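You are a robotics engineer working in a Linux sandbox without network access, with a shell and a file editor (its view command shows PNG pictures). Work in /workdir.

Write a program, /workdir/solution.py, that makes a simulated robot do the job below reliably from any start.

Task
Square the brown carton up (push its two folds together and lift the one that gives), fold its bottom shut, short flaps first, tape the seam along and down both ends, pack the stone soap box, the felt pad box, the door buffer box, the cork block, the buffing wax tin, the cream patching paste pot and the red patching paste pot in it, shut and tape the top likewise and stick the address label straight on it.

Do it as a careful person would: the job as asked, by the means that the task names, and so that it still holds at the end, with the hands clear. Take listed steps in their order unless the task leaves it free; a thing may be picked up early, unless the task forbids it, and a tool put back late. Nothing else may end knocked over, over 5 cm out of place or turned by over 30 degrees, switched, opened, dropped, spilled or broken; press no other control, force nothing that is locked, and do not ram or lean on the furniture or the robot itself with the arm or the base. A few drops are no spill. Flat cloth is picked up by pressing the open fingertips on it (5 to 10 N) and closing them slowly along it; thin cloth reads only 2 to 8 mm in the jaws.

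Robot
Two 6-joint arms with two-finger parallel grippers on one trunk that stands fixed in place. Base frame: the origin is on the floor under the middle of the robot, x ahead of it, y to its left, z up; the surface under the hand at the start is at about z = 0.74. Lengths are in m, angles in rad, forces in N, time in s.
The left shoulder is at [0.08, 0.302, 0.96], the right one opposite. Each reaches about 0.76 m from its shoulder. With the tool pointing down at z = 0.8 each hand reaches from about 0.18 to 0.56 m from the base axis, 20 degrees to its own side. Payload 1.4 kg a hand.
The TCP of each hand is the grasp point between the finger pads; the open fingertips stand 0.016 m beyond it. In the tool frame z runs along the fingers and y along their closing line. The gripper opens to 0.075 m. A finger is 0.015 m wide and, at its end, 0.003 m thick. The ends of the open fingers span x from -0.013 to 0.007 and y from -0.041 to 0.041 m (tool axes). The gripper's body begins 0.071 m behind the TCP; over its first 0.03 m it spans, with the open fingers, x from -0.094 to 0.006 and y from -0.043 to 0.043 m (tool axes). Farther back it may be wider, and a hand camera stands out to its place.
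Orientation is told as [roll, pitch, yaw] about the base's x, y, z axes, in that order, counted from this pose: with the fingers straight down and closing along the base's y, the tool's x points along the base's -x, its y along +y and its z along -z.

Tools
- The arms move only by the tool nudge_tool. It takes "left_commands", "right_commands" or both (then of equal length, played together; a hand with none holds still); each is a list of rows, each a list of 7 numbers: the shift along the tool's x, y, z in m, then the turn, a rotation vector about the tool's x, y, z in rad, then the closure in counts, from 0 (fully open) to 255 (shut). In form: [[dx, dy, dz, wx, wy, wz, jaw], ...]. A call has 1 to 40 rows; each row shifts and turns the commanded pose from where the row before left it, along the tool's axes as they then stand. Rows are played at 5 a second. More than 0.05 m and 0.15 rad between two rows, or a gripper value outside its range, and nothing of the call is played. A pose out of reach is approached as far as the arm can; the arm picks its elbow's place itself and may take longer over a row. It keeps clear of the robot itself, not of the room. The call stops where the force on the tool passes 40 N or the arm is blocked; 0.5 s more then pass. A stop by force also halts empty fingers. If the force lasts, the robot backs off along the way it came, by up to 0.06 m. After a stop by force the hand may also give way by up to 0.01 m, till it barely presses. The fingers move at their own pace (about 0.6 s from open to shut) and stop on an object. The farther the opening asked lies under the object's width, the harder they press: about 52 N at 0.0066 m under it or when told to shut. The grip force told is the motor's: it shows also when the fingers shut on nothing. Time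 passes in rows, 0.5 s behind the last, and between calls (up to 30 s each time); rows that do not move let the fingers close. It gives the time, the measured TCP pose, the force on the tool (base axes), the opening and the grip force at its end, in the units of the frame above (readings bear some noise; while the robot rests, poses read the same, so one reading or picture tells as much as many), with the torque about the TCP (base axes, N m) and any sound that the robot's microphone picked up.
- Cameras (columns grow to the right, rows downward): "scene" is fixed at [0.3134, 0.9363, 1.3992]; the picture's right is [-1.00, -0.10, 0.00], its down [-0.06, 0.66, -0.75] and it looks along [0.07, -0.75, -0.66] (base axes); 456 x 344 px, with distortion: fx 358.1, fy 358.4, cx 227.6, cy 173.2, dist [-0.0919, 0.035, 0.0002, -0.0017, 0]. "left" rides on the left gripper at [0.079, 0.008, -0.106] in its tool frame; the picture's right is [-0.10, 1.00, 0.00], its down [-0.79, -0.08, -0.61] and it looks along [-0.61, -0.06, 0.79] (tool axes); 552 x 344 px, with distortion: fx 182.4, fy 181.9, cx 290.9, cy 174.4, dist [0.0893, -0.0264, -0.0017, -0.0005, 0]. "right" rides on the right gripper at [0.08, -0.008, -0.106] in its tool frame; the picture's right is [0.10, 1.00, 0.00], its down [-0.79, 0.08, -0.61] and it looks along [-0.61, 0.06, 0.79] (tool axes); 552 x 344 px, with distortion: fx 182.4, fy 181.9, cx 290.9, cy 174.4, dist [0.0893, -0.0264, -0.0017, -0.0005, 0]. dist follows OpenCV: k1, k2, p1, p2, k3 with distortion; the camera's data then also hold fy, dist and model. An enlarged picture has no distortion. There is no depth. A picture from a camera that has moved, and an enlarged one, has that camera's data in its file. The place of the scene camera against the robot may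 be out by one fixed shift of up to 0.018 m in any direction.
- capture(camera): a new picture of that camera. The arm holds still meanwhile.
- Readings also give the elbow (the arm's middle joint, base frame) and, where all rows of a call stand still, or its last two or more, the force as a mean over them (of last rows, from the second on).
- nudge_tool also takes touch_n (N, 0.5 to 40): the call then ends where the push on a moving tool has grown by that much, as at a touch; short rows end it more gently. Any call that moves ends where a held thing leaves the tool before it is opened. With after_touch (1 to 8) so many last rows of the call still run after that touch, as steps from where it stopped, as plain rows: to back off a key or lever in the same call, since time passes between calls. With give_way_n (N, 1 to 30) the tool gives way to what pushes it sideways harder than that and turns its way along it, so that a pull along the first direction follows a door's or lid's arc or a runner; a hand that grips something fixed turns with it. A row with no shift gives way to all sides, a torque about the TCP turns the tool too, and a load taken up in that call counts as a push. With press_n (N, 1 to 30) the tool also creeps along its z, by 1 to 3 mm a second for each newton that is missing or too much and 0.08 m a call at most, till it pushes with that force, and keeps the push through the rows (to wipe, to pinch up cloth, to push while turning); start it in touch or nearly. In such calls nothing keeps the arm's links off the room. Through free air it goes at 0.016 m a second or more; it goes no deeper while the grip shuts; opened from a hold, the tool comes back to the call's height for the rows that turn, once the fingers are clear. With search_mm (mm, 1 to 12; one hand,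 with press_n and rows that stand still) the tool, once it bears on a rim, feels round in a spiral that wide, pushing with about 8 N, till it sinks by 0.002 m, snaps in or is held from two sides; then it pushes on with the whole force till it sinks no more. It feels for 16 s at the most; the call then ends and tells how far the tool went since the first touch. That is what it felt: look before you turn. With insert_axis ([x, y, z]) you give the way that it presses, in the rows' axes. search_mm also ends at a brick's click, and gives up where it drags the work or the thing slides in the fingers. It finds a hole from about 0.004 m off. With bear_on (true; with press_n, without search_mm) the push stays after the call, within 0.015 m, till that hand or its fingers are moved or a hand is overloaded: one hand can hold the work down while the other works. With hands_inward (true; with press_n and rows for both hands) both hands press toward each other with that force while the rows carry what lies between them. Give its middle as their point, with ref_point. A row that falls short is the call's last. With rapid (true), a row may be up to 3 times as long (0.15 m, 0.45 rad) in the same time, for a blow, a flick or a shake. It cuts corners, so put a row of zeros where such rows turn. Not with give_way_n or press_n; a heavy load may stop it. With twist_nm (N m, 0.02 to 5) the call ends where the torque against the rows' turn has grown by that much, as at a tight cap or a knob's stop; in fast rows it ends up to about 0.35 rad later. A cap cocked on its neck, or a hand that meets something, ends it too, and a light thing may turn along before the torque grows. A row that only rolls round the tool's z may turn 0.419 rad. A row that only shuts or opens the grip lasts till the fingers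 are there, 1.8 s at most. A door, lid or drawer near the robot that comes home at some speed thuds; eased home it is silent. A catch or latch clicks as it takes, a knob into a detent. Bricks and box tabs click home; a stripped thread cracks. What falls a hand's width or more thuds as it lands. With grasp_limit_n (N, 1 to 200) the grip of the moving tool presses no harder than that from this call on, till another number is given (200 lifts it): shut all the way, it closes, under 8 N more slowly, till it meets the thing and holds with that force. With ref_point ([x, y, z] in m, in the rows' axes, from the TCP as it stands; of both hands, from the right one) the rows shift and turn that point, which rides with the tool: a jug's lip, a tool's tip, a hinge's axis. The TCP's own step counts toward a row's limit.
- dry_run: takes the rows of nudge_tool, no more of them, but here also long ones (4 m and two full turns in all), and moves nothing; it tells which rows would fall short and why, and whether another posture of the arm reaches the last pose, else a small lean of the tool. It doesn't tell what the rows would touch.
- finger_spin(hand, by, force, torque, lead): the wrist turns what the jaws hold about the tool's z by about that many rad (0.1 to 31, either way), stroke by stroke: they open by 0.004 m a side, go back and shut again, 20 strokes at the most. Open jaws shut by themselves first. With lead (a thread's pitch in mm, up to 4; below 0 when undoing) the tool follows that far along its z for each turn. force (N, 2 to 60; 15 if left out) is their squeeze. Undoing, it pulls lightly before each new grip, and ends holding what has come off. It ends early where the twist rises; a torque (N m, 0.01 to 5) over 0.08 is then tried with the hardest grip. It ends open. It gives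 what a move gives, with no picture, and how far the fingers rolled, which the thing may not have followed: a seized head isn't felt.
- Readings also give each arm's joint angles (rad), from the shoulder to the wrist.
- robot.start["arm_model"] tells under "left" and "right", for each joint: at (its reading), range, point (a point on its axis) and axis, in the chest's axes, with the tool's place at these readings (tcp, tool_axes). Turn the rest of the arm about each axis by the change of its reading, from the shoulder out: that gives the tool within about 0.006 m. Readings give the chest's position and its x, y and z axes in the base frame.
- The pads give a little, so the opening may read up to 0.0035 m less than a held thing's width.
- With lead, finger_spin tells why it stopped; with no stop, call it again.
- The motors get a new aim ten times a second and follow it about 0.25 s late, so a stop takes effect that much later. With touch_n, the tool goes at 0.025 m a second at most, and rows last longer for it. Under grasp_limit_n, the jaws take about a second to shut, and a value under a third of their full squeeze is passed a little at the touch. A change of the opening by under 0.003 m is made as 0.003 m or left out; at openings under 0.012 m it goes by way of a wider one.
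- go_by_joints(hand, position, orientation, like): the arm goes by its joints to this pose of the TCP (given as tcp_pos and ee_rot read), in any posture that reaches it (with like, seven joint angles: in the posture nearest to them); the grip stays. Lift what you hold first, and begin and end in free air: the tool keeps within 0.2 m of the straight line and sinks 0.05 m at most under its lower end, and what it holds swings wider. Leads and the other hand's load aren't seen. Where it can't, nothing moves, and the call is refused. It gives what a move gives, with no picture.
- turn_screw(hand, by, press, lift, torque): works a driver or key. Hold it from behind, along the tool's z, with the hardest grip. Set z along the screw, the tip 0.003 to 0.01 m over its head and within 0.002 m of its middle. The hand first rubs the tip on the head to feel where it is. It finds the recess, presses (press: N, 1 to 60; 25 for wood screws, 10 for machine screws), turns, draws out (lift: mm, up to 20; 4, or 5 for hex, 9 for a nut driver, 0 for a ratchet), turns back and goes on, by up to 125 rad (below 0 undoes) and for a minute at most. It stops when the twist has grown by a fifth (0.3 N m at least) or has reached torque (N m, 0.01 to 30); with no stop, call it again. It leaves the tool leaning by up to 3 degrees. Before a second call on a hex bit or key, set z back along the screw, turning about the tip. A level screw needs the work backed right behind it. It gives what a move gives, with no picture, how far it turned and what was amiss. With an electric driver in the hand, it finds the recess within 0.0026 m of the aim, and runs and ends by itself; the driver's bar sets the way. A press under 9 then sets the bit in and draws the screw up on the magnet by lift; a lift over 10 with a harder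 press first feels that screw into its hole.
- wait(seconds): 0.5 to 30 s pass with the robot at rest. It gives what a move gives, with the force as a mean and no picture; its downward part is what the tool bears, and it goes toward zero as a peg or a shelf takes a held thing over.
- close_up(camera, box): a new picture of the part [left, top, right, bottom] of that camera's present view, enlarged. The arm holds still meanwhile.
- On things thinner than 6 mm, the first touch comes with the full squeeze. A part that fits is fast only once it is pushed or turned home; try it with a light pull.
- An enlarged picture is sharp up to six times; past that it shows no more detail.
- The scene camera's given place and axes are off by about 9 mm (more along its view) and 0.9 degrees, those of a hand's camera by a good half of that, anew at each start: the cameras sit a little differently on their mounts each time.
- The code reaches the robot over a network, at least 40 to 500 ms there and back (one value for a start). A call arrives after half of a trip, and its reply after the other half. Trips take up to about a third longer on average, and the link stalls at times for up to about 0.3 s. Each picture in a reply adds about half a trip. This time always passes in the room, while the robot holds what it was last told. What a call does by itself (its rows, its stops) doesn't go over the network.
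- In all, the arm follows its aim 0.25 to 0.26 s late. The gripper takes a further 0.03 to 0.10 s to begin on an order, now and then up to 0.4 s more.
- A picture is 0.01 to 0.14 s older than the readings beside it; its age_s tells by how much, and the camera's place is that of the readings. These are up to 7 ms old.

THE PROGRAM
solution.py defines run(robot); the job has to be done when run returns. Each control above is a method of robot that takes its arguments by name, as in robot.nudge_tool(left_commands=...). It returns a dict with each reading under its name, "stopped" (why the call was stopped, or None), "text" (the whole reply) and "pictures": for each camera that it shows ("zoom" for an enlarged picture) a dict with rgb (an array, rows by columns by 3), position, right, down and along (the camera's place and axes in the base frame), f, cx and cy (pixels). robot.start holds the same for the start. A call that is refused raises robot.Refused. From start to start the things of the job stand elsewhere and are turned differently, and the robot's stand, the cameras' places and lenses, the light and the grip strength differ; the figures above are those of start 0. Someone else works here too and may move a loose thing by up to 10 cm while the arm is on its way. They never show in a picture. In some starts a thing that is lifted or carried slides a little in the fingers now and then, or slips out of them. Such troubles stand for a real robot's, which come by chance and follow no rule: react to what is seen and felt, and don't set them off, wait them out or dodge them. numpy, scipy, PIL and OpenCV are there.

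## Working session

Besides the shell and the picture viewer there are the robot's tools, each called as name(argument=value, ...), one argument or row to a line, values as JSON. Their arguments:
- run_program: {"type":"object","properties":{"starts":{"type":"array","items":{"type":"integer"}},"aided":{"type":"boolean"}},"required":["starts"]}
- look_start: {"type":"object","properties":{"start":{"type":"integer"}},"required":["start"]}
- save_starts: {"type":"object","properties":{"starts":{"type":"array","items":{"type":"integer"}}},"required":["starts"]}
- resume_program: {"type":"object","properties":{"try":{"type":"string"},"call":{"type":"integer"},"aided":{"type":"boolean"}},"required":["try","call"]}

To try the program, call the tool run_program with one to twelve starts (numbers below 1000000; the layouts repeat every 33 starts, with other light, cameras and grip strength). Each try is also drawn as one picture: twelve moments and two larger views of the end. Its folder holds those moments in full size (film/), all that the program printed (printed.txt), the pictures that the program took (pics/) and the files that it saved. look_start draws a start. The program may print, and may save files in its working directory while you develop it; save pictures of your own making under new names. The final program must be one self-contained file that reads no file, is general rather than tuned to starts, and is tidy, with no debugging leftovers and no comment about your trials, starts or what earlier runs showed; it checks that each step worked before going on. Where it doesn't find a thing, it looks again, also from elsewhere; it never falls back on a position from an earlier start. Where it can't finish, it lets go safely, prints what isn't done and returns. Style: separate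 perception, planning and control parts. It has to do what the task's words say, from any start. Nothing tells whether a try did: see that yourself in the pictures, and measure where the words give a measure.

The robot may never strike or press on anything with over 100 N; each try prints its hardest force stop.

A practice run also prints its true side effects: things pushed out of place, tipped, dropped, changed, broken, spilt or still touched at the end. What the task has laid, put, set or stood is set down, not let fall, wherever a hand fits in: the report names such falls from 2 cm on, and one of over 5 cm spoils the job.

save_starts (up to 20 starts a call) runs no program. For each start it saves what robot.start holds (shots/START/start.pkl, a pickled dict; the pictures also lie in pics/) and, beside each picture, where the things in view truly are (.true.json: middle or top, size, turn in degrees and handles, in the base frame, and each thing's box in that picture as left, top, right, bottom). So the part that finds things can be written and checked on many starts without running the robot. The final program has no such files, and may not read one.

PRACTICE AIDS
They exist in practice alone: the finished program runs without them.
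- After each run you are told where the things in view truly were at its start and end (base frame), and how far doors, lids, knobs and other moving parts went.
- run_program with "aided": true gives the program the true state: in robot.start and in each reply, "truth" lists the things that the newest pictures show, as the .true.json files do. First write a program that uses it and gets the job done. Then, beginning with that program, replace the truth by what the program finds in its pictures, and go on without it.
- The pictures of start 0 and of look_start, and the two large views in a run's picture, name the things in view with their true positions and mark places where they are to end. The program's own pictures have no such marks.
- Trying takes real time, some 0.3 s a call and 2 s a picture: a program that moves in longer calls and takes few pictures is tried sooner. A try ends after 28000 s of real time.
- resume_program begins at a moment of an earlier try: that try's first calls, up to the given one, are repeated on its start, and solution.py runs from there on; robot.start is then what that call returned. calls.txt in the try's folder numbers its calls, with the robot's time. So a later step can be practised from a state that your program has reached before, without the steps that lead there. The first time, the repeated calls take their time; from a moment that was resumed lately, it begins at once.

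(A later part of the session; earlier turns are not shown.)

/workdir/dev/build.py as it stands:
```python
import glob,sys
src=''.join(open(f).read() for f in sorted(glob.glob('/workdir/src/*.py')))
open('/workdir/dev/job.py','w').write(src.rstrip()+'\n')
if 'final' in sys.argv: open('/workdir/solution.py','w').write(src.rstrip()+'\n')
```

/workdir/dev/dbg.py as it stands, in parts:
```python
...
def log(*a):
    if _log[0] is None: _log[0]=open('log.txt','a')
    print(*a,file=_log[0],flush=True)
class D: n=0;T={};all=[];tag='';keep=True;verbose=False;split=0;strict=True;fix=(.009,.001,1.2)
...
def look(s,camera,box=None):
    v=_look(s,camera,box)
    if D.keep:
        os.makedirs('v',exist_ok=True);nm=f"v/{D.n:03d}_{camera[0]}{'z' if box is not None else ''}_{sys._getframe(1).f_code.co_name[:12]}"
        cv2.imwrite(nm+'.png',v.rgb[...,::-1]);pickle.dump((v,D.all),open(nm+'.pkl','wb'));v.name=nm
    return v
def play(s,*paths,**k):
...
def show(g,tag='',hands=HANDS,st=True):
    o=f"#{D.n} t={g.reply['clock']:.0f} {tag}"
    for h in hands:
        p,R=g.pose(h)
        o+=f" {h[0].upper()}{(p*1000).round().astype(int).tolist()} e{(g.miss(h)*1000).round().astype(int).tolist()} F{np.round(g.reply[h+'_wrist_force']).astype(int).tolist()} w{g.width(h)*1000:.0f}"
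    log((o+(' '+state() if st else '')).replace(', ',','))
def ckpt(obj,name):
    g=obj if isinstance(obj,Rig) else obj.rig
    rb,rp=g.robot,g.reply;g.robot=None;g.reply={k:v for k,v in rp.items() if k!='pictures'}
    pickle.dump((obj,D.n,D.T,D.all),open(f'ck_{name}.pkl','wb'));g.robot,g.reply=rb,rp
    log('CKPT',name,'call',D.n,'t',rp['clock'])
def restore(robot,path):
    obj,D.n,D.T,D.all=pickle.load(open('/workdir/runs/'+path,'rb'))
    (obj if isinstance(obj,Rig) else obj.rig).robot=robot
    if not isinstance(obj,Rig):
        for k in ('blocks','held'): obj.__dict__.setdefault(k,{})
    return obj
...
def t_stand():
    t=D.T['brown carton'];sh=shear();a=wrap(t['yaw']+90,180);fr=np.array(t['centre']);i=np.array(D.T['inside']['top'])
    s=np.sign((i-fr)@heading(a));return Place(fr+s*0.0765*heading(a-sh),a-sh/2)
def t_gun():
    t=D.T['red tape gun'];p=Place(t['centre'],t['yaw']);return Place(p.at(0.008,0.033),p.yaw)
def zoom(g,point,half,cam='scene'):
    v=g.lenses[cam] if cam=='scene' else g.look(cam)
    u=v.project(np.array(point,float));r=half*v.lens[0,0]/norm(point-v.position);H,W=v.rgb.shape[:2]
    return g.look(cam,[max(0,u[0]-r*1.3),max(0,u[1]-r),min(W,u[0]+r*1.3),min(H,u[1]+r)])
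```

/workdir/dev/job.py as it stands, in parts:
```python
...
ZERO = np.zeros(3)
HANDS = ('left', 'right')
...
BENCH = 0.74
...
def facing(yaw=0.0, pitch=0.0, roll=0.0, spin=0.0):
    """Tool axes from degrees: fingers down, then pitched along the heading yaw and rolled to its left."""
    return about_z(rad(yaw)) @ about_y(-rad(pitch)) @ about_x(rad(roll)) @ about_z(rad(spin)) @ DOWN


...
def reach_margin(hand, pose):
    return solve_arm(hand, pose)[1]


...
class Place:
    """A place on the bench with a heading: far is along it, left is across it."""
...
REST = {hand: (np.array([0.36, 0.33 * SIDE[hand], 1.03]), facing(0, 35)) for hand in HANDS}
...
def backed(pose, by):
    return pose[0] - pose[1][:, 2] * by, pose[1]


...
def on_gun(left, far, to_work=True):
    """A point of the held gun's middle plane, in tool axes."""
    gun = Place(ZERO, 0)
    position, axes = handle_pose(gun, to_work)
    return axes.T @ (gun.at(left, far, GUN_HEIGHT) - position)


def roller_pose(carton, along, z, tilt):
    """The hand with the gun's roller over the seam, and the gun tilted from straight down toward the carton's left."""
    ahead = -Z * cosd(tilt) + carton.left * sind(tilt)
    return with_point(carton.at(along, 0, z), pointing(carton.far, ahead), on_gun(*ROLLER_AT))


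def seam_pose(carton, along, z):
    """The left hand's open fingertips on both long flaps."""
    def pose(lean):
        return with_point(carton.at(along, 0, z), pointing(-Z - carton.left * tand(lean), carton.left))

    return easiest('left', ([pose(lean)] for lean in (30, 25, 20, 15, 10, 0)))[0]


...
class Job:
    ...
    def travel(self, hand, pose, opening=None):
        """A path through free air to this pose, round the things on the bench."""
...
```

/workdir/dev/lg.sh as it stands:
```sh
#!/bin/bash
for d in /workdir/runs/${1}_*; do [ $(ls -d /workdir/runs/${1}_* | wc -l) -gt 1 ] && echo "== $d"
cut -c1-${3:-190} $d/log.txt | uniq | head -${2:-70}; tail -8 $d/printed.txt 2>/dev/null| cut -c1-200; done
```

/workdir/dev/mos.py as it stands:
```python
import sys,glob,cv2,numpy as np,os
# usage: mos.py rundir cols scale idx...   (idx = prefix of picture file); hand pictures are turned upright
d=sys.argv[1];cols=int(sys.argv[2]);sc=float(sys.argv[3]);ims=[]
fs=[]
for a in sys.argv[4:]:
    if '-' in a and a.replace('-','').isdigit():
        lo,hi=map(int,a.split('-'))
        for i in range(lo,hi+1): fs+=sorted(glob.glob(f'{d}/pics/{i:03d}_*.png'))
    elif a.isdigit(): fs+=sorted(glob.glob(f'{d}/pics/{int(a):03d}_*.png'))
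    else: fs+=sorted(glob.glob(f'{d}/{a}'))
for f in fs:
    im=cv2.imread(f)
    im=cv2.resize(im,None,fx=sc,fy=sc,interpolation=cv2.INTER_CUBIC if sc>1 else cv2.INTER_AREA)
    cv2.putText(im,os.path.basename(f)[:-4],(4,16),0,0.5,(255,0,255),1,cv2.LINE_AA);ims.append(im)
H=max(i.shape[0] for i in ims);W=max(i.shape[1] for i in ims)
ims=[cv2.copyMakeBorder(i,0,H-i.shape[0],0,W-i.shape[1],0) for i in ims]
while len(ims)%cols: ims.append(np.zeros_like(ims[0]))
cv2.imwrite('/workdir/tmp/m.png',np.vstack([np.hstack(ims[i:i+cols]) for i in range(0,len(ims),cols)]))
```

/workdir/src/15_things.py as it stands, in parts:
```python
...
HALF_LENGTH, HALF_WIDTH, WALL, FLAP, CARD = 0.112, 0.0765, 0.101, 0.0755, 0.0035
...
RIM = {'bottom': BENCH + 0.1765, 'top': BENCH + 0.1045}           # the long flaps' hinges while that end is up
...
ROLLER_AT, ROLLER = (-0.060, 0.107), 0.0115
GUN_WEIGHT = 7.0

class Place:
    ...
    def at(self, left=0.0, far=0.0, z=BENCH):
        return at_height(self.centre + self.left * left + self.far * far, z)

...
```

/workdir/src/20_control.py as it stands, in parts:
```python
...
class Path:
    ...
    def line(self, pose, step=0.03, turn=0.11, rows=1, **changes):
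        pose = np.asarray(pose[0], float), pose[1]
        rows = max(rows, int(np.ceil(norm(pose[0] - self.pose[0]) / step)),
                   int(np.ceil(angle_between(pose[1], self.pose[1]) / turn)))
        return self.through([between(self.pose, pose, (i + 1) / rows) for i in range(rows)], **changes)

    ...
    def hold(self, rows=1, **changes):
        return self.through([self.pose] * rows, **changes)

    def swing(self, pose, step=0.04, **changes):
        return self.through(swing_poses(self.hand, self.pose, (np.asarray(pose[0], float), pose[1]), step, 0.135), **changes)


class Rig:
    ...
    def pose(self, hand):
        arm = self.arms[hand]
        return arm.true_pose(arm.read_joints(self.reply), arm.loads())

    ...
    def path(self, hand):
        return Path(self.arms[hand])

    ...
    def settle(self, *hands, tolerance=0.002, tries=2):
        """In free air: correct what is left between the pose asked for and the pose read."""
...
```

View /workdir/tmp/m.png

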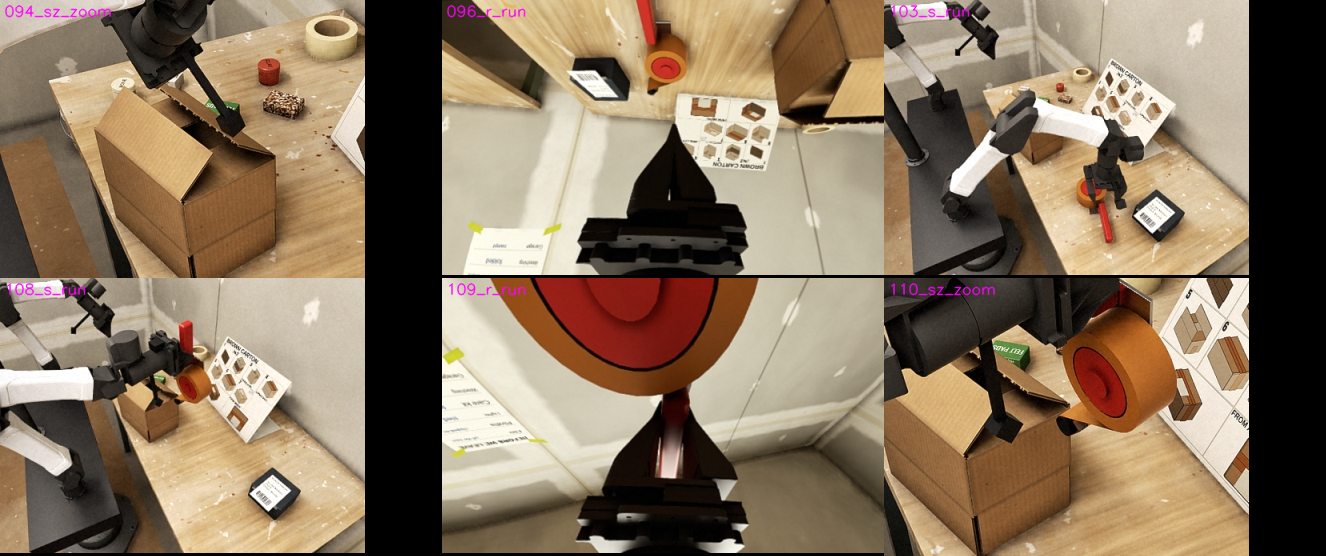

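```bash
cd /workdir; sed -i 's/^GUN_WEIGHT = 7.0/GUN_WEIGHT = 4.0/' src/15_things.py; python3 dev/build.py
cat > solution.py <<'E'
import sys; sys.path.insert(0,'/workdir/dev')
from dbg import *
def run(robot):
    j=restore(robot,'058_start9/ck_gun.pkl');g=rig=j.rig
    D.verbose=True
    c=t_stand();log(c.centre,c.yaw)
    top=RIM['bottom']+CARD/2;half=HALF_LENGTH+CARD/2
    g.arms['right'].carried=[(Z*GUN_WEIGHT,on_gun(-0.01,0))];g.arms['right'].push_point=on_gun(*ROLLER_AT)
    def rol():
        p,R=g.pose('right');q=p+R@on_gun(*ROLLER_AT)-c.centre
        log('     roller along %.0f far %.0f z %.0f'%(q@c.left*1e3,q@c.far*1e3,(q[2]+BENCH-top)*1e3),'M',g.reply['right_moment'],D.T['red tape gun']['centre'],D.T['red tape gun']['tilt'],[t['name'] for t in D.all if 'tape' in t['name']],g.reply['text'][-150:].replace('\n',' ') if 'sound' in g.reply['text'] or 'heard' in g.reply['text'] else '')
    g.play(j.travel('left',seam_pose(c,0.07,top+0.07),0.05),g.path('right').line(roller_pose(c,-half-0.04,top-0.055,5)));rol()
    g.settle(*HANDS);rol()
    g.play(g.path('left').line(seam_pose(c,0.07,top+0.04)).line(seam_pose(c,0.07,top),rows=8,push=-Z*14))
    zoom(g,c.at(-0.1,0,.93),.15);ckpt(j,'press')
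    R=ROLLER
    def go(*ws):
        p=g.path('right')
        for al,z,t,(pl,pz) in ws: p.line(roller_pose(c,al,top+z,t),step=0.008,turn=0.06,push=c.left*pl+Z*pz)
        g.play(p);rol()
    go((-half-R,-0.055,5,(0,0)),(-half-R,-0.055,5,(3,0)),(-half-R,-0.055,5,(6,0)));zoom(g,c.at(-0.12,0,.9),.1)
    go((-half-R,-0.01,0,(6,0)));zoom(g,c.at(-0.12,0,.9),.1)
    go((-half-R,0,0,(6,-1)),(-half-R*.7,R*.7,-5,(5,-4)),(-half,R,-10,(2,-7)),(-half+0.04,R,-20,(2,-9)));zoom(g,c.at(-0.1,0,.92),.1)
    ckpt(j,'corner')
    go((-0.02,R,-20,(2,-10)));zoom(g,c.at(-0.05,0,.92),.12);g.look('left')
    g.play(g.path('left').hold(3,push=ZERO).line(backed(g.arms['left'].goal,0.06)).swing(REST['left']))
    go((half-0.02,R,-30,(2,-10)));zoom(g,c.at(0,0,.92),.15);g.look('left');ckpt(j,'end')
E
```

```text
(no output)
```

resume_program(
  try="runs/058_start9",
  call=110,
  aided=true,
)

```text
start 9: the program ran to its end; ended at 254 s after 18 calls; force stops 0; side effects: cp gun is still touched; picture: runs/059_start9/film.png
truly, at the start (base frame, m): brown carton middle [0.498, -0.03, 0.742], turned -98.0 degrees; stone soap box middle [0.429, 0.272, 0.754], turned -140.0 degrees; brown carton inside top [0.454, -0.024, 0.818], turned -98.0 degrees; felt pad box middle [0.559, 0.254, 0.756], turned 136.0 degrees; door buffer box middle [0.51, 0.42, 0.752], turned 135.0 degrees; cork block middle [0.682, 0.232, 0.753], turned 36.0 degrees; buffing wax tin middle [0.374, 0.162, 0.755], turned 38.0 degrees; patching paste pot middle [0.417, 0.404, 0.76], turned 57.0 degrees; patching paste pot middle [0.702, 0.341, 0.76], turned -101.0 degrees; address label middle [0.611, -0.557, 0.815], turned -79.0 degrees; brown carton front bottom flap middle [0.41, -0.018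, 0.742], turned to 0.0 degrees (shut 90.0, open 0.0); brown carton back bottom flap middle [0.389, -0.166, 0.751], turned to 0.0 degrees (shut 90.0, open 0.0); brown carton left bottom flap middle [0.419, 0.016, 0.748], turned to 0.0 degrees (shut 90.0, open 0.0); brown carton back wall middle [0.477, -0.179, 0.751], turned to 178.0 degrees (shut 90.0, open 0.0); brown carton left wall middle [0.503, 0.005, 0.748], turned to 2.0 degrees (shut 90.0, open 0.0); brown carton right wall middle [0.472, -0.214, 0.744], turned to 2.0 degrees (shut 90.0, open 0.0)
truly, at the end (base frame, m): brown carton middle [0.301, 0.215, 0.867], turned -79.0 degrees; stone soap box middle [0.427, 0.37, 0.754], turned -172.0 degrees; brown carton inside top [0.376, 0.23, 0.912], turned -79.0 degrees; felt pad box middle [0.559, 0.254, 0.756], turned 136.0 degrees; door buffer box middle [0.51, 0.42, 0.752], turned 135.0 degrees; cork block middle [0.682, 0.232, 0.753], turned 36.0 degrees; buffing wax tin middle [0.354, 0.362, 0.755], turned 42.0 degrees; patching paste pot middle [0.416, 0.415, 0.76], turned 62.0 degrees; patching paste pot middle [0.702, 0.341, 0.76], turned -101.0 degrees; address label middle [0.611, -0.557, 0.815], turned -79.0 degrees; red tape gun middle [0.375, 0.118, 1.029], turned -80.0 degrees; brown carton left bottom flap middle [0.361, 0.299, 0.912], turned to 91.6 degrees (shut 90.0, open 0.0); brown carton front bottom flap middle [0.332, 0.222, 0.937], turned to 59.4 degrees (shut 90.0, open 0.0); brown carton back bottom flap middle [0.422, 0.232, 0.941], turned to 53.2 degrees (shut 90.0, open 0.0); brown carton right bottom flap middle [0.391, 0.154, 0.914], turned to 91.4 degrees (shut 90.0, open 0.0); brown carton left wall middle [0.356, 0.336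, 0.866], turned to 87.4 degrees (shut 90.0, open 0.0)
truly, parts that move: brown carton front bottom flap turns from 90 (shut) to 0 (open) degrees: 0 at the start, -0.4 to 90.3 on the way, 59.4 at the end; brown carton back bottom flap turns from 90 (shut) to 0 (open) degrees: 0 at the start, 0 to 90.4 on the way, 53.2 at the end; brown carton left bottom flap turns from 90 (shut) to 0 (open) degrees: 0 at the start, 0 to 91.8 on the way, 91.6 at the end; brown carton back wall turns from 90 (shut) to 0 (open) degrees: 178 at the start, 91.1 to 178 on the way, 92.6 at the end; brown carton left wall turns from 90 (shut) to 0 (open) degrees: 2 at the start, 2 to 88.9 on the way, 87.4 at the end; brown carton right wall turns from 90 (shut) to 0 (open) degrees: 2 at the start, 2 to 88.9 on the way, 87.4 at the end; brown carton right bottom flap turns from 90 (shut) to 0 (open) degrees: 91.6 at the start, 91.4 to 91.6 on the way, 91.4 at the end; brown carton right top flap turns from 90 (shut) to 0 (open) degrees: -0 at the start, -0 to -0 on the way, -0 at the end
```

```bash
cd /workdir; dev/lg.sh 059 70 230; python3 dev/mos.py runs/059_start9 3 0.9 'v/*.png'
```

```text
[0.4138 0.0049 0.74  ] 14.900000000000006
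#111 t=228 run L[392,79,999] e[-2,-1,-3] F[-6,3,-4] w50 R[469,-189,1044] e[-1,2,-8] F[-1,1,0] w22 W=87.4 bbf=52 fbf=51 lbf=92 rbf=91 |[339,-13,866] y-74 t90
     roller along -151 far -4 z -63 M [0.07, 0.2, 0.06] [0.4733, -0.2013, 0.997] 90 ['red tape gun'] 
#112 t=229 settle L[394,80,1004] e[0,-1,2] F[-5,3,-3] w50 R[470,-191,1045] e[0,-1,-7] F[1,0,-6] w22 W=87.4 bbf=52 fbf=51 lbf=92 rbf=91 |[339,-13,866] y-74 t90
#113 t=230 settle L[394,80,1002] e[0,0,0] F[1,-1,2] w50 R[469,-191,1047] e[0,-1,-5] F[1,-1,-8] w22 W=87.4 bbf=52 fbf=51 lbf=92 rbf=91 |[339,-13,866] y-74 t90
     roller along -154 far -2 z -60 M [0.1, 0.09, 0.08] [0.4744, -0.2023, 0.999] 91 ['red tape gun'] 
#114 t=233 run L[393,80,938] e[-1,0,5] F[-1,0,20] w50 W=87.4 bbf=90 fbf=90 lbf=92 rbf=91 |[340,-13,866] y-74 t90
CKPT press call 115 t 233.3
#116 t=236 go R[460,-159,1048] e[-3,4,-3] F[-2,-7,-5] w22 W=87.4 bbf=90 fbf=90 lbf=92 rbf=91 |[340,-13,866] y-74 t90
     roller along -120 far -4 z -58 M [-0.89, -0.17, 0.1] [0.4658, -0.1745, 1.001] 91 ['red tape gun'] 
#118 t=238 go R[456,-146,1096] e[-2,1,-4] F[2,-7,-9] w22 W=87.4 bbf=90 fbf=90 lbf=92 rbf=91 |[341,-13,866] y-74 t90
     roller along -119 far -2 z -13 M [-0.76, -0.37, 0.0] [0.4636, -0.1645, 1.051] 91 ['red tape gun']  of: [1.92, -2.094] chest position: [-0.0005, 0.0001, 0.9602] chest axes: [[1.0, 0.0, 0.0002], [0.0, 1.0, 0.0002], [-0.0002, -0
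#120 t=243 go R[425,-59,1055] e[-2,-29,-69] F[-1,-10,-4] w22 W=87.4 bbf=90 fbf=90 lbf=92 rbf=91 |[341,-13,866] y-74 t90
     roller along -125 far -49 z -43 M [-0.56, -0.28, 0.12] [0.4273, -0.1033, 1.022] 80 ['red tape gun'] f: [2.269, -1.745] chest position: [-0.0005, 0.0001, 0.9602] chest axes: [[1.0, 0.0, 0.0002], [0.0, 1.0, 0.0002], [-0.0002, -
CKPT corner call 121 t 242.6
#122 t=245 go R[418,-34,1052] e[5,-57,-72] F[0,-17,-5] w22 W=87.5 bbf=90 fbf=90 lbf=92 rbf=91 |[340,-12,866] y-74 t90
     roller along -120 far -56 z -36 M [-1.05, -0.47, 0.27] [0.4189, -0.0834, 1.025] 81 ['red tape gun'] 
#125 t=249 run L[360,330,1035] e[0,0,5] F[3,0,2] w50 W=87.4 bbf=53 fbf=60 lbf=92 rbf=91 |[325,83,866] y-75 t90
#126 t=254 go R[372,167,1064] e[-5,6,-50] F[-3,-10,-6] w22 W=87.4 bbf=53 fbf=59 lbf=92 rbf=91 |[305,222,867] y-78 t90
     roller along 100 far -16 z -36 M [0.2, 0.03, 0.01] [0.3814, 0.1268, 1.029] 87 ['red tape gun'] 
CKPT end call 128 t 254.0
```

View /workdir/tmp/m.png

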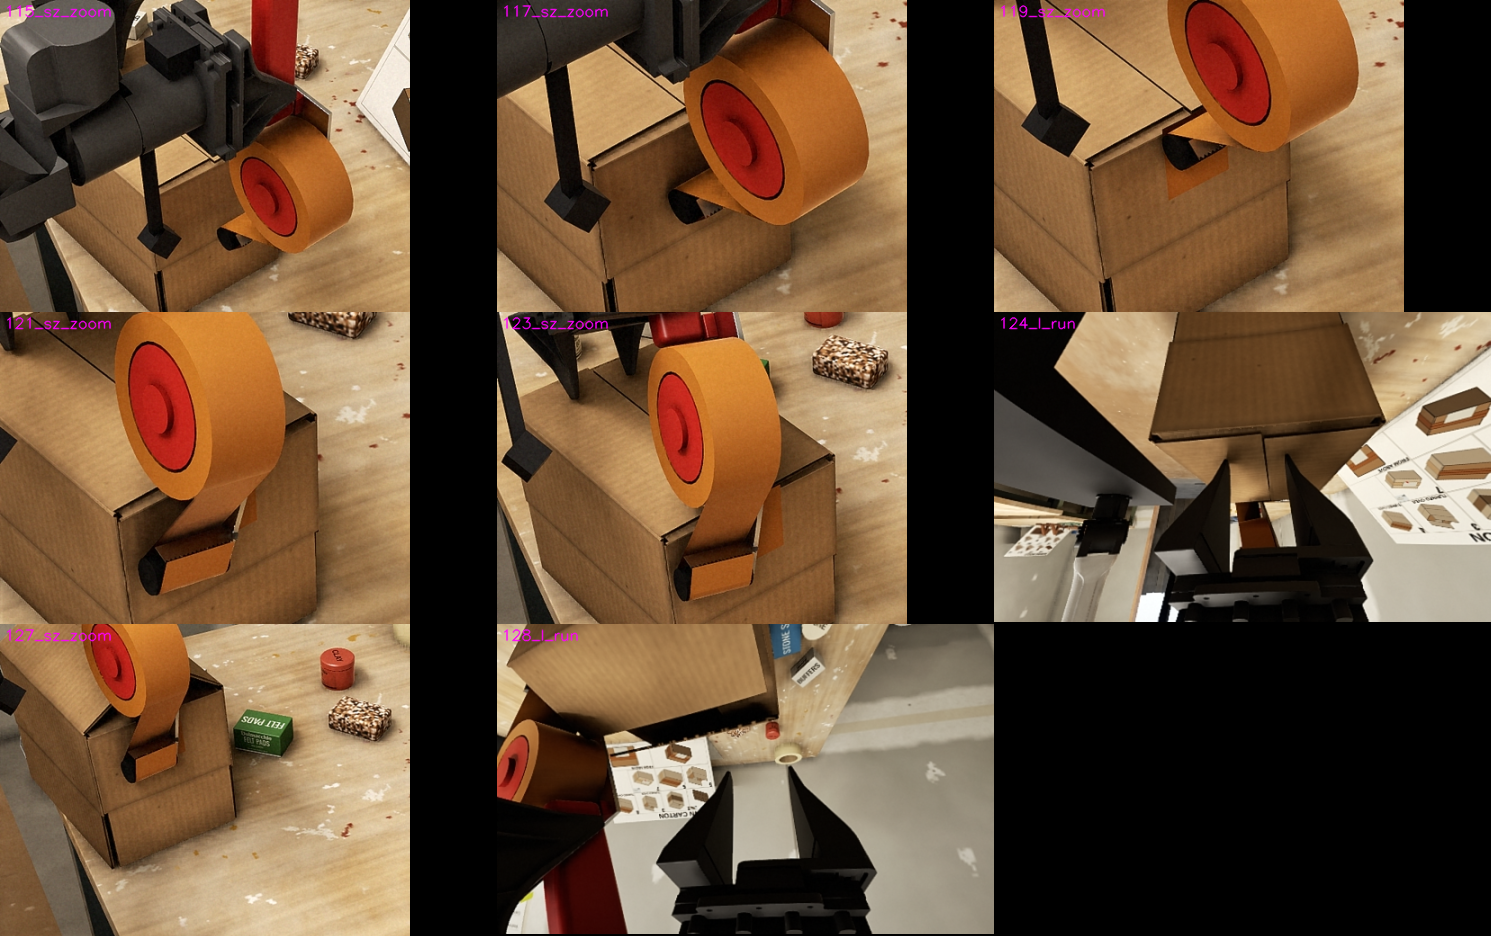

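```bash
cd /workdir/dev; python3 - <<'E'
from dbg import *
half=HALF_LENGTH+CARD/2
for cx,cy,a in ((.414,.005,15),(.45,0,15),(.45,-.04,15),(.48,0,15),(.45,0,25)):
  c=Place([cx,cy],a)
  for rim in RIM.values():
    print((cx,cy,a),rim)
    for al,z in ((-half-.012,-.055),(0,.012),(half+.012,0),(half+.012,-.055)):
        o=f'   {al:.2f} {z:.3f}: '
        for t in (10,0,-20,-35,-50,-65):
            P=roller_pose(c,al,rim+z,t);cam=P[0]+P[1]@[.088,0,-.124]
            o+=f' {t}:{reach_margin("right",P):.2f}({cam[0]:.2f},{cam[2]:.2f})'
        print(o)
E
cd ..; cat > solution.py <<'E'
import sys; sys.path.insert(0,'/workdir/dev')
from dbg import *
def run(robot):
    j=restore(robot,'059_start9/ck_press.pkl');g=rig=j.rig
    c=t_stand();log(c.centre,c.yaw)
    top=RIM['bottom']+CARD/2;half=HALF_LENGTH+CARD/2
    def rol():
        p,R=g.pose('right');q=p+R@on_gun(*ROLLER_AT)-c.centre
        show(g,'roller %.0f %.0f %.0f M%s'%(q@c.left*1e3,q@c.far*1e3,(q[2]+BENCH-top)*1e3,g.reply['right_moment']),['right'])
        for k in g.reply:
            if 'sound' in k or 'heard' in k: log('   ',k,g.reply[k])
        return q@c.left,q[2]+BENCH-top
    R=ROLLER
    def go(*ws,step=0.008):
        p=g.path('right')
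        for al,z,t,(pl,pz) in ws: p.line(roller_pose(c,al,top+z,t),step=step,turn=0.06,push=c.left*pl+Z*pz)
        g.play(p);return rol()
    w,_=go((-half-R,-0.055,0,(0,0)),(-half-R,-0.055,0,(3,0)),(-half-R,-0.055,0,(5,0)))
    w,_=go((w,-0.012,0,(5,0)))
    for z in np.arange(-0.002,0.04,0.004):
        al,zz=go((w,z,0,(4,0)))
        if al>w+0.004: break
    zoom(g,c.at(-0.12,0,.9),.08)
    go((w+R+0.004,zz+0.002,0,(3,-2)),(w+R+0.012,zz+0.002,0,(2,-6)),(w+0.05,zz,0,(2,-9)));zoom(g,c.at(-0.1,0,.92),.1)
    ckpt(j,'corner')
    al,zz=go((-0.035,R,0,(2,-10)));zoom(g,c.at(-0.05,0,.92),.12)
    if zz<-0.005: return
    g.play(g.path('left').hold(3,push=ZERO).line(backed(g.arms['left'].goal,0.06)).swing((np.array([.4,.42,1.0]),facing(-40,35))))
    go((half-0.02,R,-35,(2,-10)));zoom(g,c.at(0,0,.92),.15);g.look('left');ckpt(j,'end')
E
```

```text
(0.414, 0.005, 15) 0.9165
   -0.13 -0.055:  10:0.50(0.34,0.96) 0:0.54(0.34,0.97) -20:0.62(0.33,0.97) -35:0.66(0.32,0.97) -50:0.53(0.32,0.95) -65:0.39(0.31,0.94)
   0.00 0.012:  10:0.80(0.31,1.03) 0:0.90(0.31,1.03) -20:0.76(0.30,1.04) -35:0.66(0.29,1.03) -50:0.58(0.28,1.02) -65:0.53(0.28,1.00)
   0.13 0.000:  10:0.76(0.28,1.01) 0:0.68(0.27,1.02) -20:0.56(0.26,1.03) -35:0.50(0.26,1.02) -50:0.39(0.25,1.01) -65:0.14(0.24,0.99)
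   0.13 -0.055:  10:0.75(0.28,0.96) 0:0.68(0.27,0.97) -20:0.56(0.26,0.97) -35:0.50(0.26,0.97) -50:0.45(0.25,0.95) -65:0.21(0.24,0.94)
(0.414, 0.005, 15) 0.8445
   -0.13 -0.055:  10:0.33(0.34,0.89) 0:0.39(0.34,0.89) -20:0.39(0.33,0.90) -35:0.32(0.32,0.89) -50:0.23(0.32,0.88) -65:0.14(0.31,0.86)
   0.00 0.012:  10:0.60(0.31,0.95) 0:0.70(0.31,0.96) -20:0.76(0.30,0.97) -35:0.66(0.29,0.96) -50:0.58(0.28,0.95) -65:0.53(0.28,0.93)
   0.13 0.000:  10:0.68(0.28,0.94) 0:0.68(0.27,0.95) -20:0.56(0.26,0.95) -35:0.50(0.26,0.95) -50:0.45(0.25,0.94) -65:0.22(0.24,0.92)
   0.13 -0.055:  10:0.46(0.28,0.89) 0:0.54(0.27,0.89) -20:0.56(0.26,0.90) -35:0.50(0.26,0.89) -50:0.45(0.25,0.88) -65:0.20(0.24,0.86)
(0.45, 0, 15) 0.9165
   -0.13 -0.055:  10:0.62(0.38,0.96) 0:0.65(0.38,0.97) -20:0.71(0.37,0.97) -35:0.67(0.36,0.97) -50:0.55(0.35,0.95) -65:0.42(0.35,0.94)
   0.00 0.012:  10:0.88(0.35,1.03) 0:0.97(0.34,1.03) -20:0.85(0.33,1.04) -35:0.74(0.33,1.03) -50:0.66(0.32,1.02) -65:0.61(0.31,1.00)
   0.13 0.000:  10:0.85(0.31,1.01) 0:0.77(0.31,1.02) -20:0.64(0.30,1.03) -35:0.57(0.29,1.02) -50:0.34(0.29,1.01) -65:0.11(0.28,0.99)
   0.13 -0.055:  10:0.77(0.31,0.96) 0:0.77(0.31,0.97) -20:0.64(0.30,0.97) -35:0.57(0.29,0.97) -50:0.47(0.29,0.95) -65:0.18(0.28,0.94)
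(0.45, 0, 15) 0.8445
   -0.13 -0.055:  10:0.36(0.38,0.89) 0:0.41(0.38,0.89) -20:0.41(0.37,0.90) -35:0.35(0.36,0.89) -50:0.27(0.35,0.88) -65:0.18(0.35,0.86)
   0.00 0.012:  10:0.69(0.35,0.95) 0:0.75(0.34,0.96) -20:0.77(0.33,0.97) -35:0.74(0.33,0.96) -50:0.66(0.32,0.95) -65:0.61(0.31,0.93)
   0.13 0.000:  10:0.70(0.31,0.94) 0:0.77(0.31,0.95) -20:0.64(0.30,0.95) -35:0.57(0.29,0.95) -50:0.49(0.29,0.94) -65:0.18(0.28,0.92)
   0.13 -0.055:  10:0.48(0.31,0.89) 0:0.57(0.31,0.89) -20:0.64(0.30,0.90) -35:0.57(0.29,0.89) -50:0.52(0.29,0.88) -65:0.17(0.28,0.86)
(0.45, -0.04, 15) 0.9165
   -0.13 -0.055:  10:0.60(0.38,0.96) 0:0.61(0.38,0.97) -20:0.63(0.37,0.97) -35:0.66(0.36,0.97) -50:0.51(0.35,0.95) -65:0.35(0.35,0.94)
   0.00 0.012:  10:0.81(0.35,1.03) 0:0.88(0.34,1.03) -20:0.92(0.33,1.04) -35:0.79(0.33,1.03) -50:0.70(0.32,1.02) -65:0.64(0.31,1.00)
   0.13 0.000:  10:0.91(0.31,1.01) 0:0.82(0.31,1.02) -20:0.68(0.30,1.03) -35:0.60(0.29,1.02) -50:0.54(0.29,1.01) -65:0.49(0.28,0.99)
   0.13 -0.055:  10:0.74(0.31,0.96) 0:0.80(0.31,0.97) -20:0.68(0.30,0.97) -35:0.60(0.29,0.97) -50:0.54(0.29,0.95) -65:0.50(0.28,0.94)
(0.45, -0.04, 15) 0.8445
   -0.13 -0.055:  10:0.35(0.38,0.89) 0:0.40(0.38,0.89) -20:0.39(0.37,0.90) -35:0.31(0.36,0.89) -50:0.20(0.35,0.88) -65:0.08(0.35,0.86)
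   0.00 0.012:  10:0.61(0.35,0.95) 0:0.68(0.34,0.96) -20:0.74(0.33,0.97) -35:0.69(0.33,0.96) -50:0.62(0.32,0.95) -65:0.54(0.31,0.93)
   0.13 0.000:  10:0.67(0.31,0.94) 0:0.73(0.31,0.95) -20:0.68(0.30,0.95) -35:0.60(0.29,0.95) -50:0.54(0.29,0.94) -65:0.50(0.28,0.92)
   0.13 -0.055:  10:0.43(0.31,0.89) 0:0.51(0.31,0.89) -20:0.61(0.30,0.90) -35:0.60(0.29,0.89) -50:0.54(0.29,0.88) -65:0.50(0.28,0.86)
(0.48, 0, 15) 0.9165
   -0.13 -0.055:  10:0.73(0.41,0.96) 0:0.75(0.41,0.97) -20:0.76(0.40,0.97) -35:0.69(0.39,0.97) -50:0.58(0.38,0.95) -65:0.46(0.38,0.94)
   0.00 0.012:  10:0.97(0.38,1.03) 0:1.06(0.37,1.03) -20:0.91(0.36,1.04) -35:0.80(0.36,1.03) -50:0.72(0.35,1.02) -65:0.66(0.34,1.00)
   0.13 0.000:  10:0.91(0.34,1.01) 0:0.83(0.34,1.02) -20:0.70(0.33,1.03) -35:0.54(0.32,1.02) -50:0.26(0.32,1.01) -65:0.03(0.31,0.99)
   0.13 -0.055:  10:0.79(0.34,0.96) 0:0.83(0.34,0.97) -20:0.70(0.33,0.97) -35:0.62(0.32,0.97) -50:0.38(0.32,0.95) -65:0.09(0.31,0.94)
(0.48, 0, 15) 0.8445
   -0.13 -0.055:  10:0.39(0.41,0.89) 0:0.44(0.41,0.89) -20:0.44(0.40,0.90) -35:0.39(0.39,0.89) -50:0.31(0.38,0.88) -65:0.23(0.38,0.86)
   0.00 0.012:  10:0.71(0.38,0.95) 0:0.76(0.37,0.96) -20:0.79(0.36,0.97) -35:0.77(0.36,0.96) -50:0.72(0.35,0.95) -65:0.66(0.34,0.93)
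   0.13 0.000:  10:0.72(0.34,0.94) 0:0.79(0.34,0.95) -20:0.70(0.33,0.95) -35:0.62(0.32,0.95) -50:0.40(0.32,0.94) -65:0.10(0.31,0.92)
   0.13 -0.055:  10:0.52(0.34,0.89) 0:0.60(0.34,0.89) -20:0.70(0.33,0.90) -35:0.62(0.32,0.89) -50:0.44(0.32,0.88) -65:0.09(0.31,0.86)
(0.45, 0, 25) 0.9165
   -0.13 -0.055:  10:0.73(0.42,0.96) 0:0.76(0.41,0.97) -20:0.74(0.39,0.97) -35:0.67(0.38,0.97) -50:0.53(0.37,0.95) -65:0.36(0.36,0.94)
   0.00 0.012:  10:0.90(0.36,1.03) 0:0.96(0.36,1.03) -20:1.05(0.34,1.04) -35:0.94(0.33,1.03) -50:0.84(0.32,1.02) -65:0.75(0.31,1.00)
   0.13 0.000:  10:0.97(0.31,1.01) 0:0.97(0.30,1.02) -20:0.81(0.29,1.03) -35:0.71(0.27,1.02) -50:0.65(0.26,1.01) -65:0.60(0.25,0.99)
   0.13 -0.055:  10:0.75(0.31,0.96) 0:0.80(0.30,0.97) -20:0.81(0.29,0.97) -35:0.71(0.27,0.97) -50:0.65(0.26,0.95) -65:0.60(0.25,0.94)
(0.45, 0, 25) 0.8445
   -0.13 -0.055:  10:0.41(0.42,0.89) 0:0.44(0.41,0.89) -20:0.42(0.39,0.90) -35:0.34(0.38,0.89) -50:0.22(0.37,0.88) -65:0.10(0.36,0.86)
   0.00 0.012:  10:0.70(0.36,0.95) 0:0.75(0.36,0.96) -20:0.75(0.34,0.97) -35:0.70(0.33,0.96) -50:0.61(0.32,0.95) -65:0.52(0.31,0.93)
   0.13 0.000:  10:0.67(0.31,0.94) 0:0.73(0.30,0.95) -20:0.79(0.29,0.95) -35:0.71(0.27,0.95) -50:0.65(0.26,0.94) -65:0.60(0.25,0.92)
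   0.13 -0.055:  10:0.44(0.31,0.89) 0:0.51(0.30,0.89) -20:0.60(0.29,0.90) -35:0.63(0.27,0.89) -50:0.64(0.26,0.88) -65:0.60(0.25,0.86)
```

resume_program(
  try="runs/059_start9",
  call=115,
  aided=true,
)

```text
start 9: the program ran to its end; ended at 255 s after 12 calls; force stops 0; side effects: cp gun is still touched; picture: runs/060_start9/film.png
truly, at the start (base frame, m): brown carton middle [0.498, -0.03, 0.742], turned -98.0 degrees; stone soap box middle [0.429, 0.272, 0.754], turned -140.0 degrees; brown carton inside top [0.454, -0.024, 0.818], turned -98.0 degrees; felt pad box middle [0.559, 0.254, 0.756], turned 136.0 degrees; door buffer box middle [0.51, 0.42, 0.752], turned 135.0 degrees; cork block middle [0.682, 0.232, 0.753], turned 36.0 degrees; buffing wax tin middle [0.374, 0.162, 0.755], turned 38.0 degrees; patching paste pot middle [0.417, 0.404, 0.76], turned 57.0 degrees; patching paste pot middle [0.702, 0.341, 0.76], turned -101.0 degrees; address label middle [0.611, -0.557, 0.815], turned -79.0 degrees; brown carton front bottom flap middle [0.41, -0.018, 0.742], turned to 0.0 degrees (shut 90.0, open 0.0); brown carton back bottom flap middle [0.389, -0.166, 0.751], turned to 0.0 degrees (shut 90.0, open 0.0); brown carton left bottom flap middle [0.419, 0.016, 0.748], turned to 0.0 degrees (shut 90.0, open 0.0); brown carton back wall middle [0.477, -0.179, 0.751], turned to 178.0 degrees (shut 90.0, open 0.0); brown carton left wall middle [0.503, 0.005, 0.748], turned to 2.0 degrees (shut 90.0, open 0.0); brown carton right wall middle [0.472, -0.214, 0.744], turned to 2.0 degrees (shut 90.0, open 0.0)
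truly, at the end (base frame, m): brown carton middle [0.329, -0.011, 0.874], turned -75.0 degrees; stone soap box middle [0.429, 0.272, 0.754], turned -140.0 degrees; brown carton inside top [0.403, 0.012, 0.918], turned -75.0 degrees; felt pad box middle [0.559, 0.254, 0.756], turned 136.0 degrees; door buffer box middle [0.51, 0.42, 0.752], turned 135.0 degrees; cork block middle [0.682, 0.232, 0.753], turned 36.0 degrees; buffing wax tin middle [0.372, 0.201, 0.755], turned 35.0 degrees; patching paste pot middle [0.417, 0.404, 0.76], turned 57.0 degrees; patching paste pot middle [0.702, 0.341, 0.76], turned -101.0 degrees; address label middle [0.611, -0.557, 0.815], turned -79.0 degrees; red tape gun middle [0.374, 0.14, 1.078], turned -69.0 degrees; brown carton left bottom flap middle [0.383, 0.08, 0.914], turned to 91.6 degrees (shut 90.0, open 0.0); brown carton left wall middle [0.375, 0.113, 0.866], turned to 87.4 degrees (shut 90.0, open 0.0); brown carton front bottom flap middle [0.365, 0.003, 0.924], turned to 90.4 degrees (shut 90.0, open 0.0); brown carton back bottom flap middle [0.442, 0.017, 0.925], turned to 90.3 degrees (shut 90.0, open 0.0); brown carton back wall middle [0.479, 0.023, 0.874], turned to 92.6 degrees (shut 90.0, open 0.0)
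truly, parts that move: brown carton front bottom flap turns from 90 (shut) to 0 (open) degrees: 0 at the start, 0 to 90.4 on the way, 90.4 at the end; brown carton back bottom flap turns from 90 (shut) to 0 (open) degrees: 0 at the start, 0 to 90.4 on the way, 90.3 at the end; brown carton left bottom flap turns from 90 (shut) to 0 (open) degrees: 0 at the start, 0 to 91.6 on the way, 91.6 at the end; brown carton back wall turns from 90 (shut) to 0 (open) degrees: 178 at the start, 92.6 to 178 on the way, 92.6 at the end; brown carton left wall turns from 90 (shut) to 0 (open) degrees: 2 at the start, 2 to 87.4 on the way, 87.4 at the end; brown carton right wall turns from 90 (shut) to 0 (open) degrees: 2 at the start, 2 to 87.4 on the way, 87.4 at the end; brown carton right bottom flap turns from 90 (shut) to 0 (open) degrees: 91.4 at the start, 91.4 to 91.4 on the way, 91.4 at the end; brown carton left top flap turns from 90 (shut) to 0 (open) degrees: -0 at the start, -0 to -0 on the way, -0 at the end
```

```bash
cd /workdir; dev/lg.sh 060 70 230; python3 dev/mos.py runs/060_start9 3 0.9 'v/*.png'
```

```text
[0.4148 0.0049 0.74  ] 14.900000000000006
#116 t=236 roller -120 -3 -56 M[-0.62,-0.35,0.0] R[456,-145,1053] e[-3,2,-2] F[-4,-7,-7] w22 W=87.4 bbf=90 fbf=90 lbf=92 |[340,-13,866] y-74 t90
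#117 t=238 roller -119 -1 -15 M[-0.7,-0.35,0.01] R[457,-143,1095] e[-1,-1,-4] F[2,-6,-10] w22 W=87.4 bbf=90 fbf=90 lbf=92 |[341,-13,866] y-74 t90
    heard rip
#118 t=239 roller -95 1 9 M[0.02,0.03,-0.11] R[451,-129,1117] e[-7,13,9] F[-1,-1,-6] w22 W=87.4 bbf=90 fbf=90 lbf=92 |[341,-13,866] y-74 t90
    heard rip
#120 t=242 roller -58 -0 11 M[0.25,0.2,0.08] R[443,-87,1120] e[-2,6,1] F[-2,-4,2] w22 W=87.4 bbf=90 fbf=90 lbf=92 |[341,-13,866] y-74 t90
    heard rip
CKPT corner call 121 t 241.6
#122 t=244 roller -25 0 12 M[0.22,0.11,0.09] R[435,-55,1121] e[-1,5,-1] F[-3,-4,3] w22 W=87.4 bbf=90 fbf=90 lbf=92 |[341,-13,866] y-74 t90
    heard rip
#125 t=254 roller 123 4 10 M[-0.26,-0.09,0.04] R[367,188,1112] e[-6,11,7] F[-1,-7,4] w22 W=87.4 bbf=90 fbf=90 lbf=92 |[338,-3,874] y-74 t90
    heard rip, rip, rip, rip
CKPT end call 127 t 254.4
```

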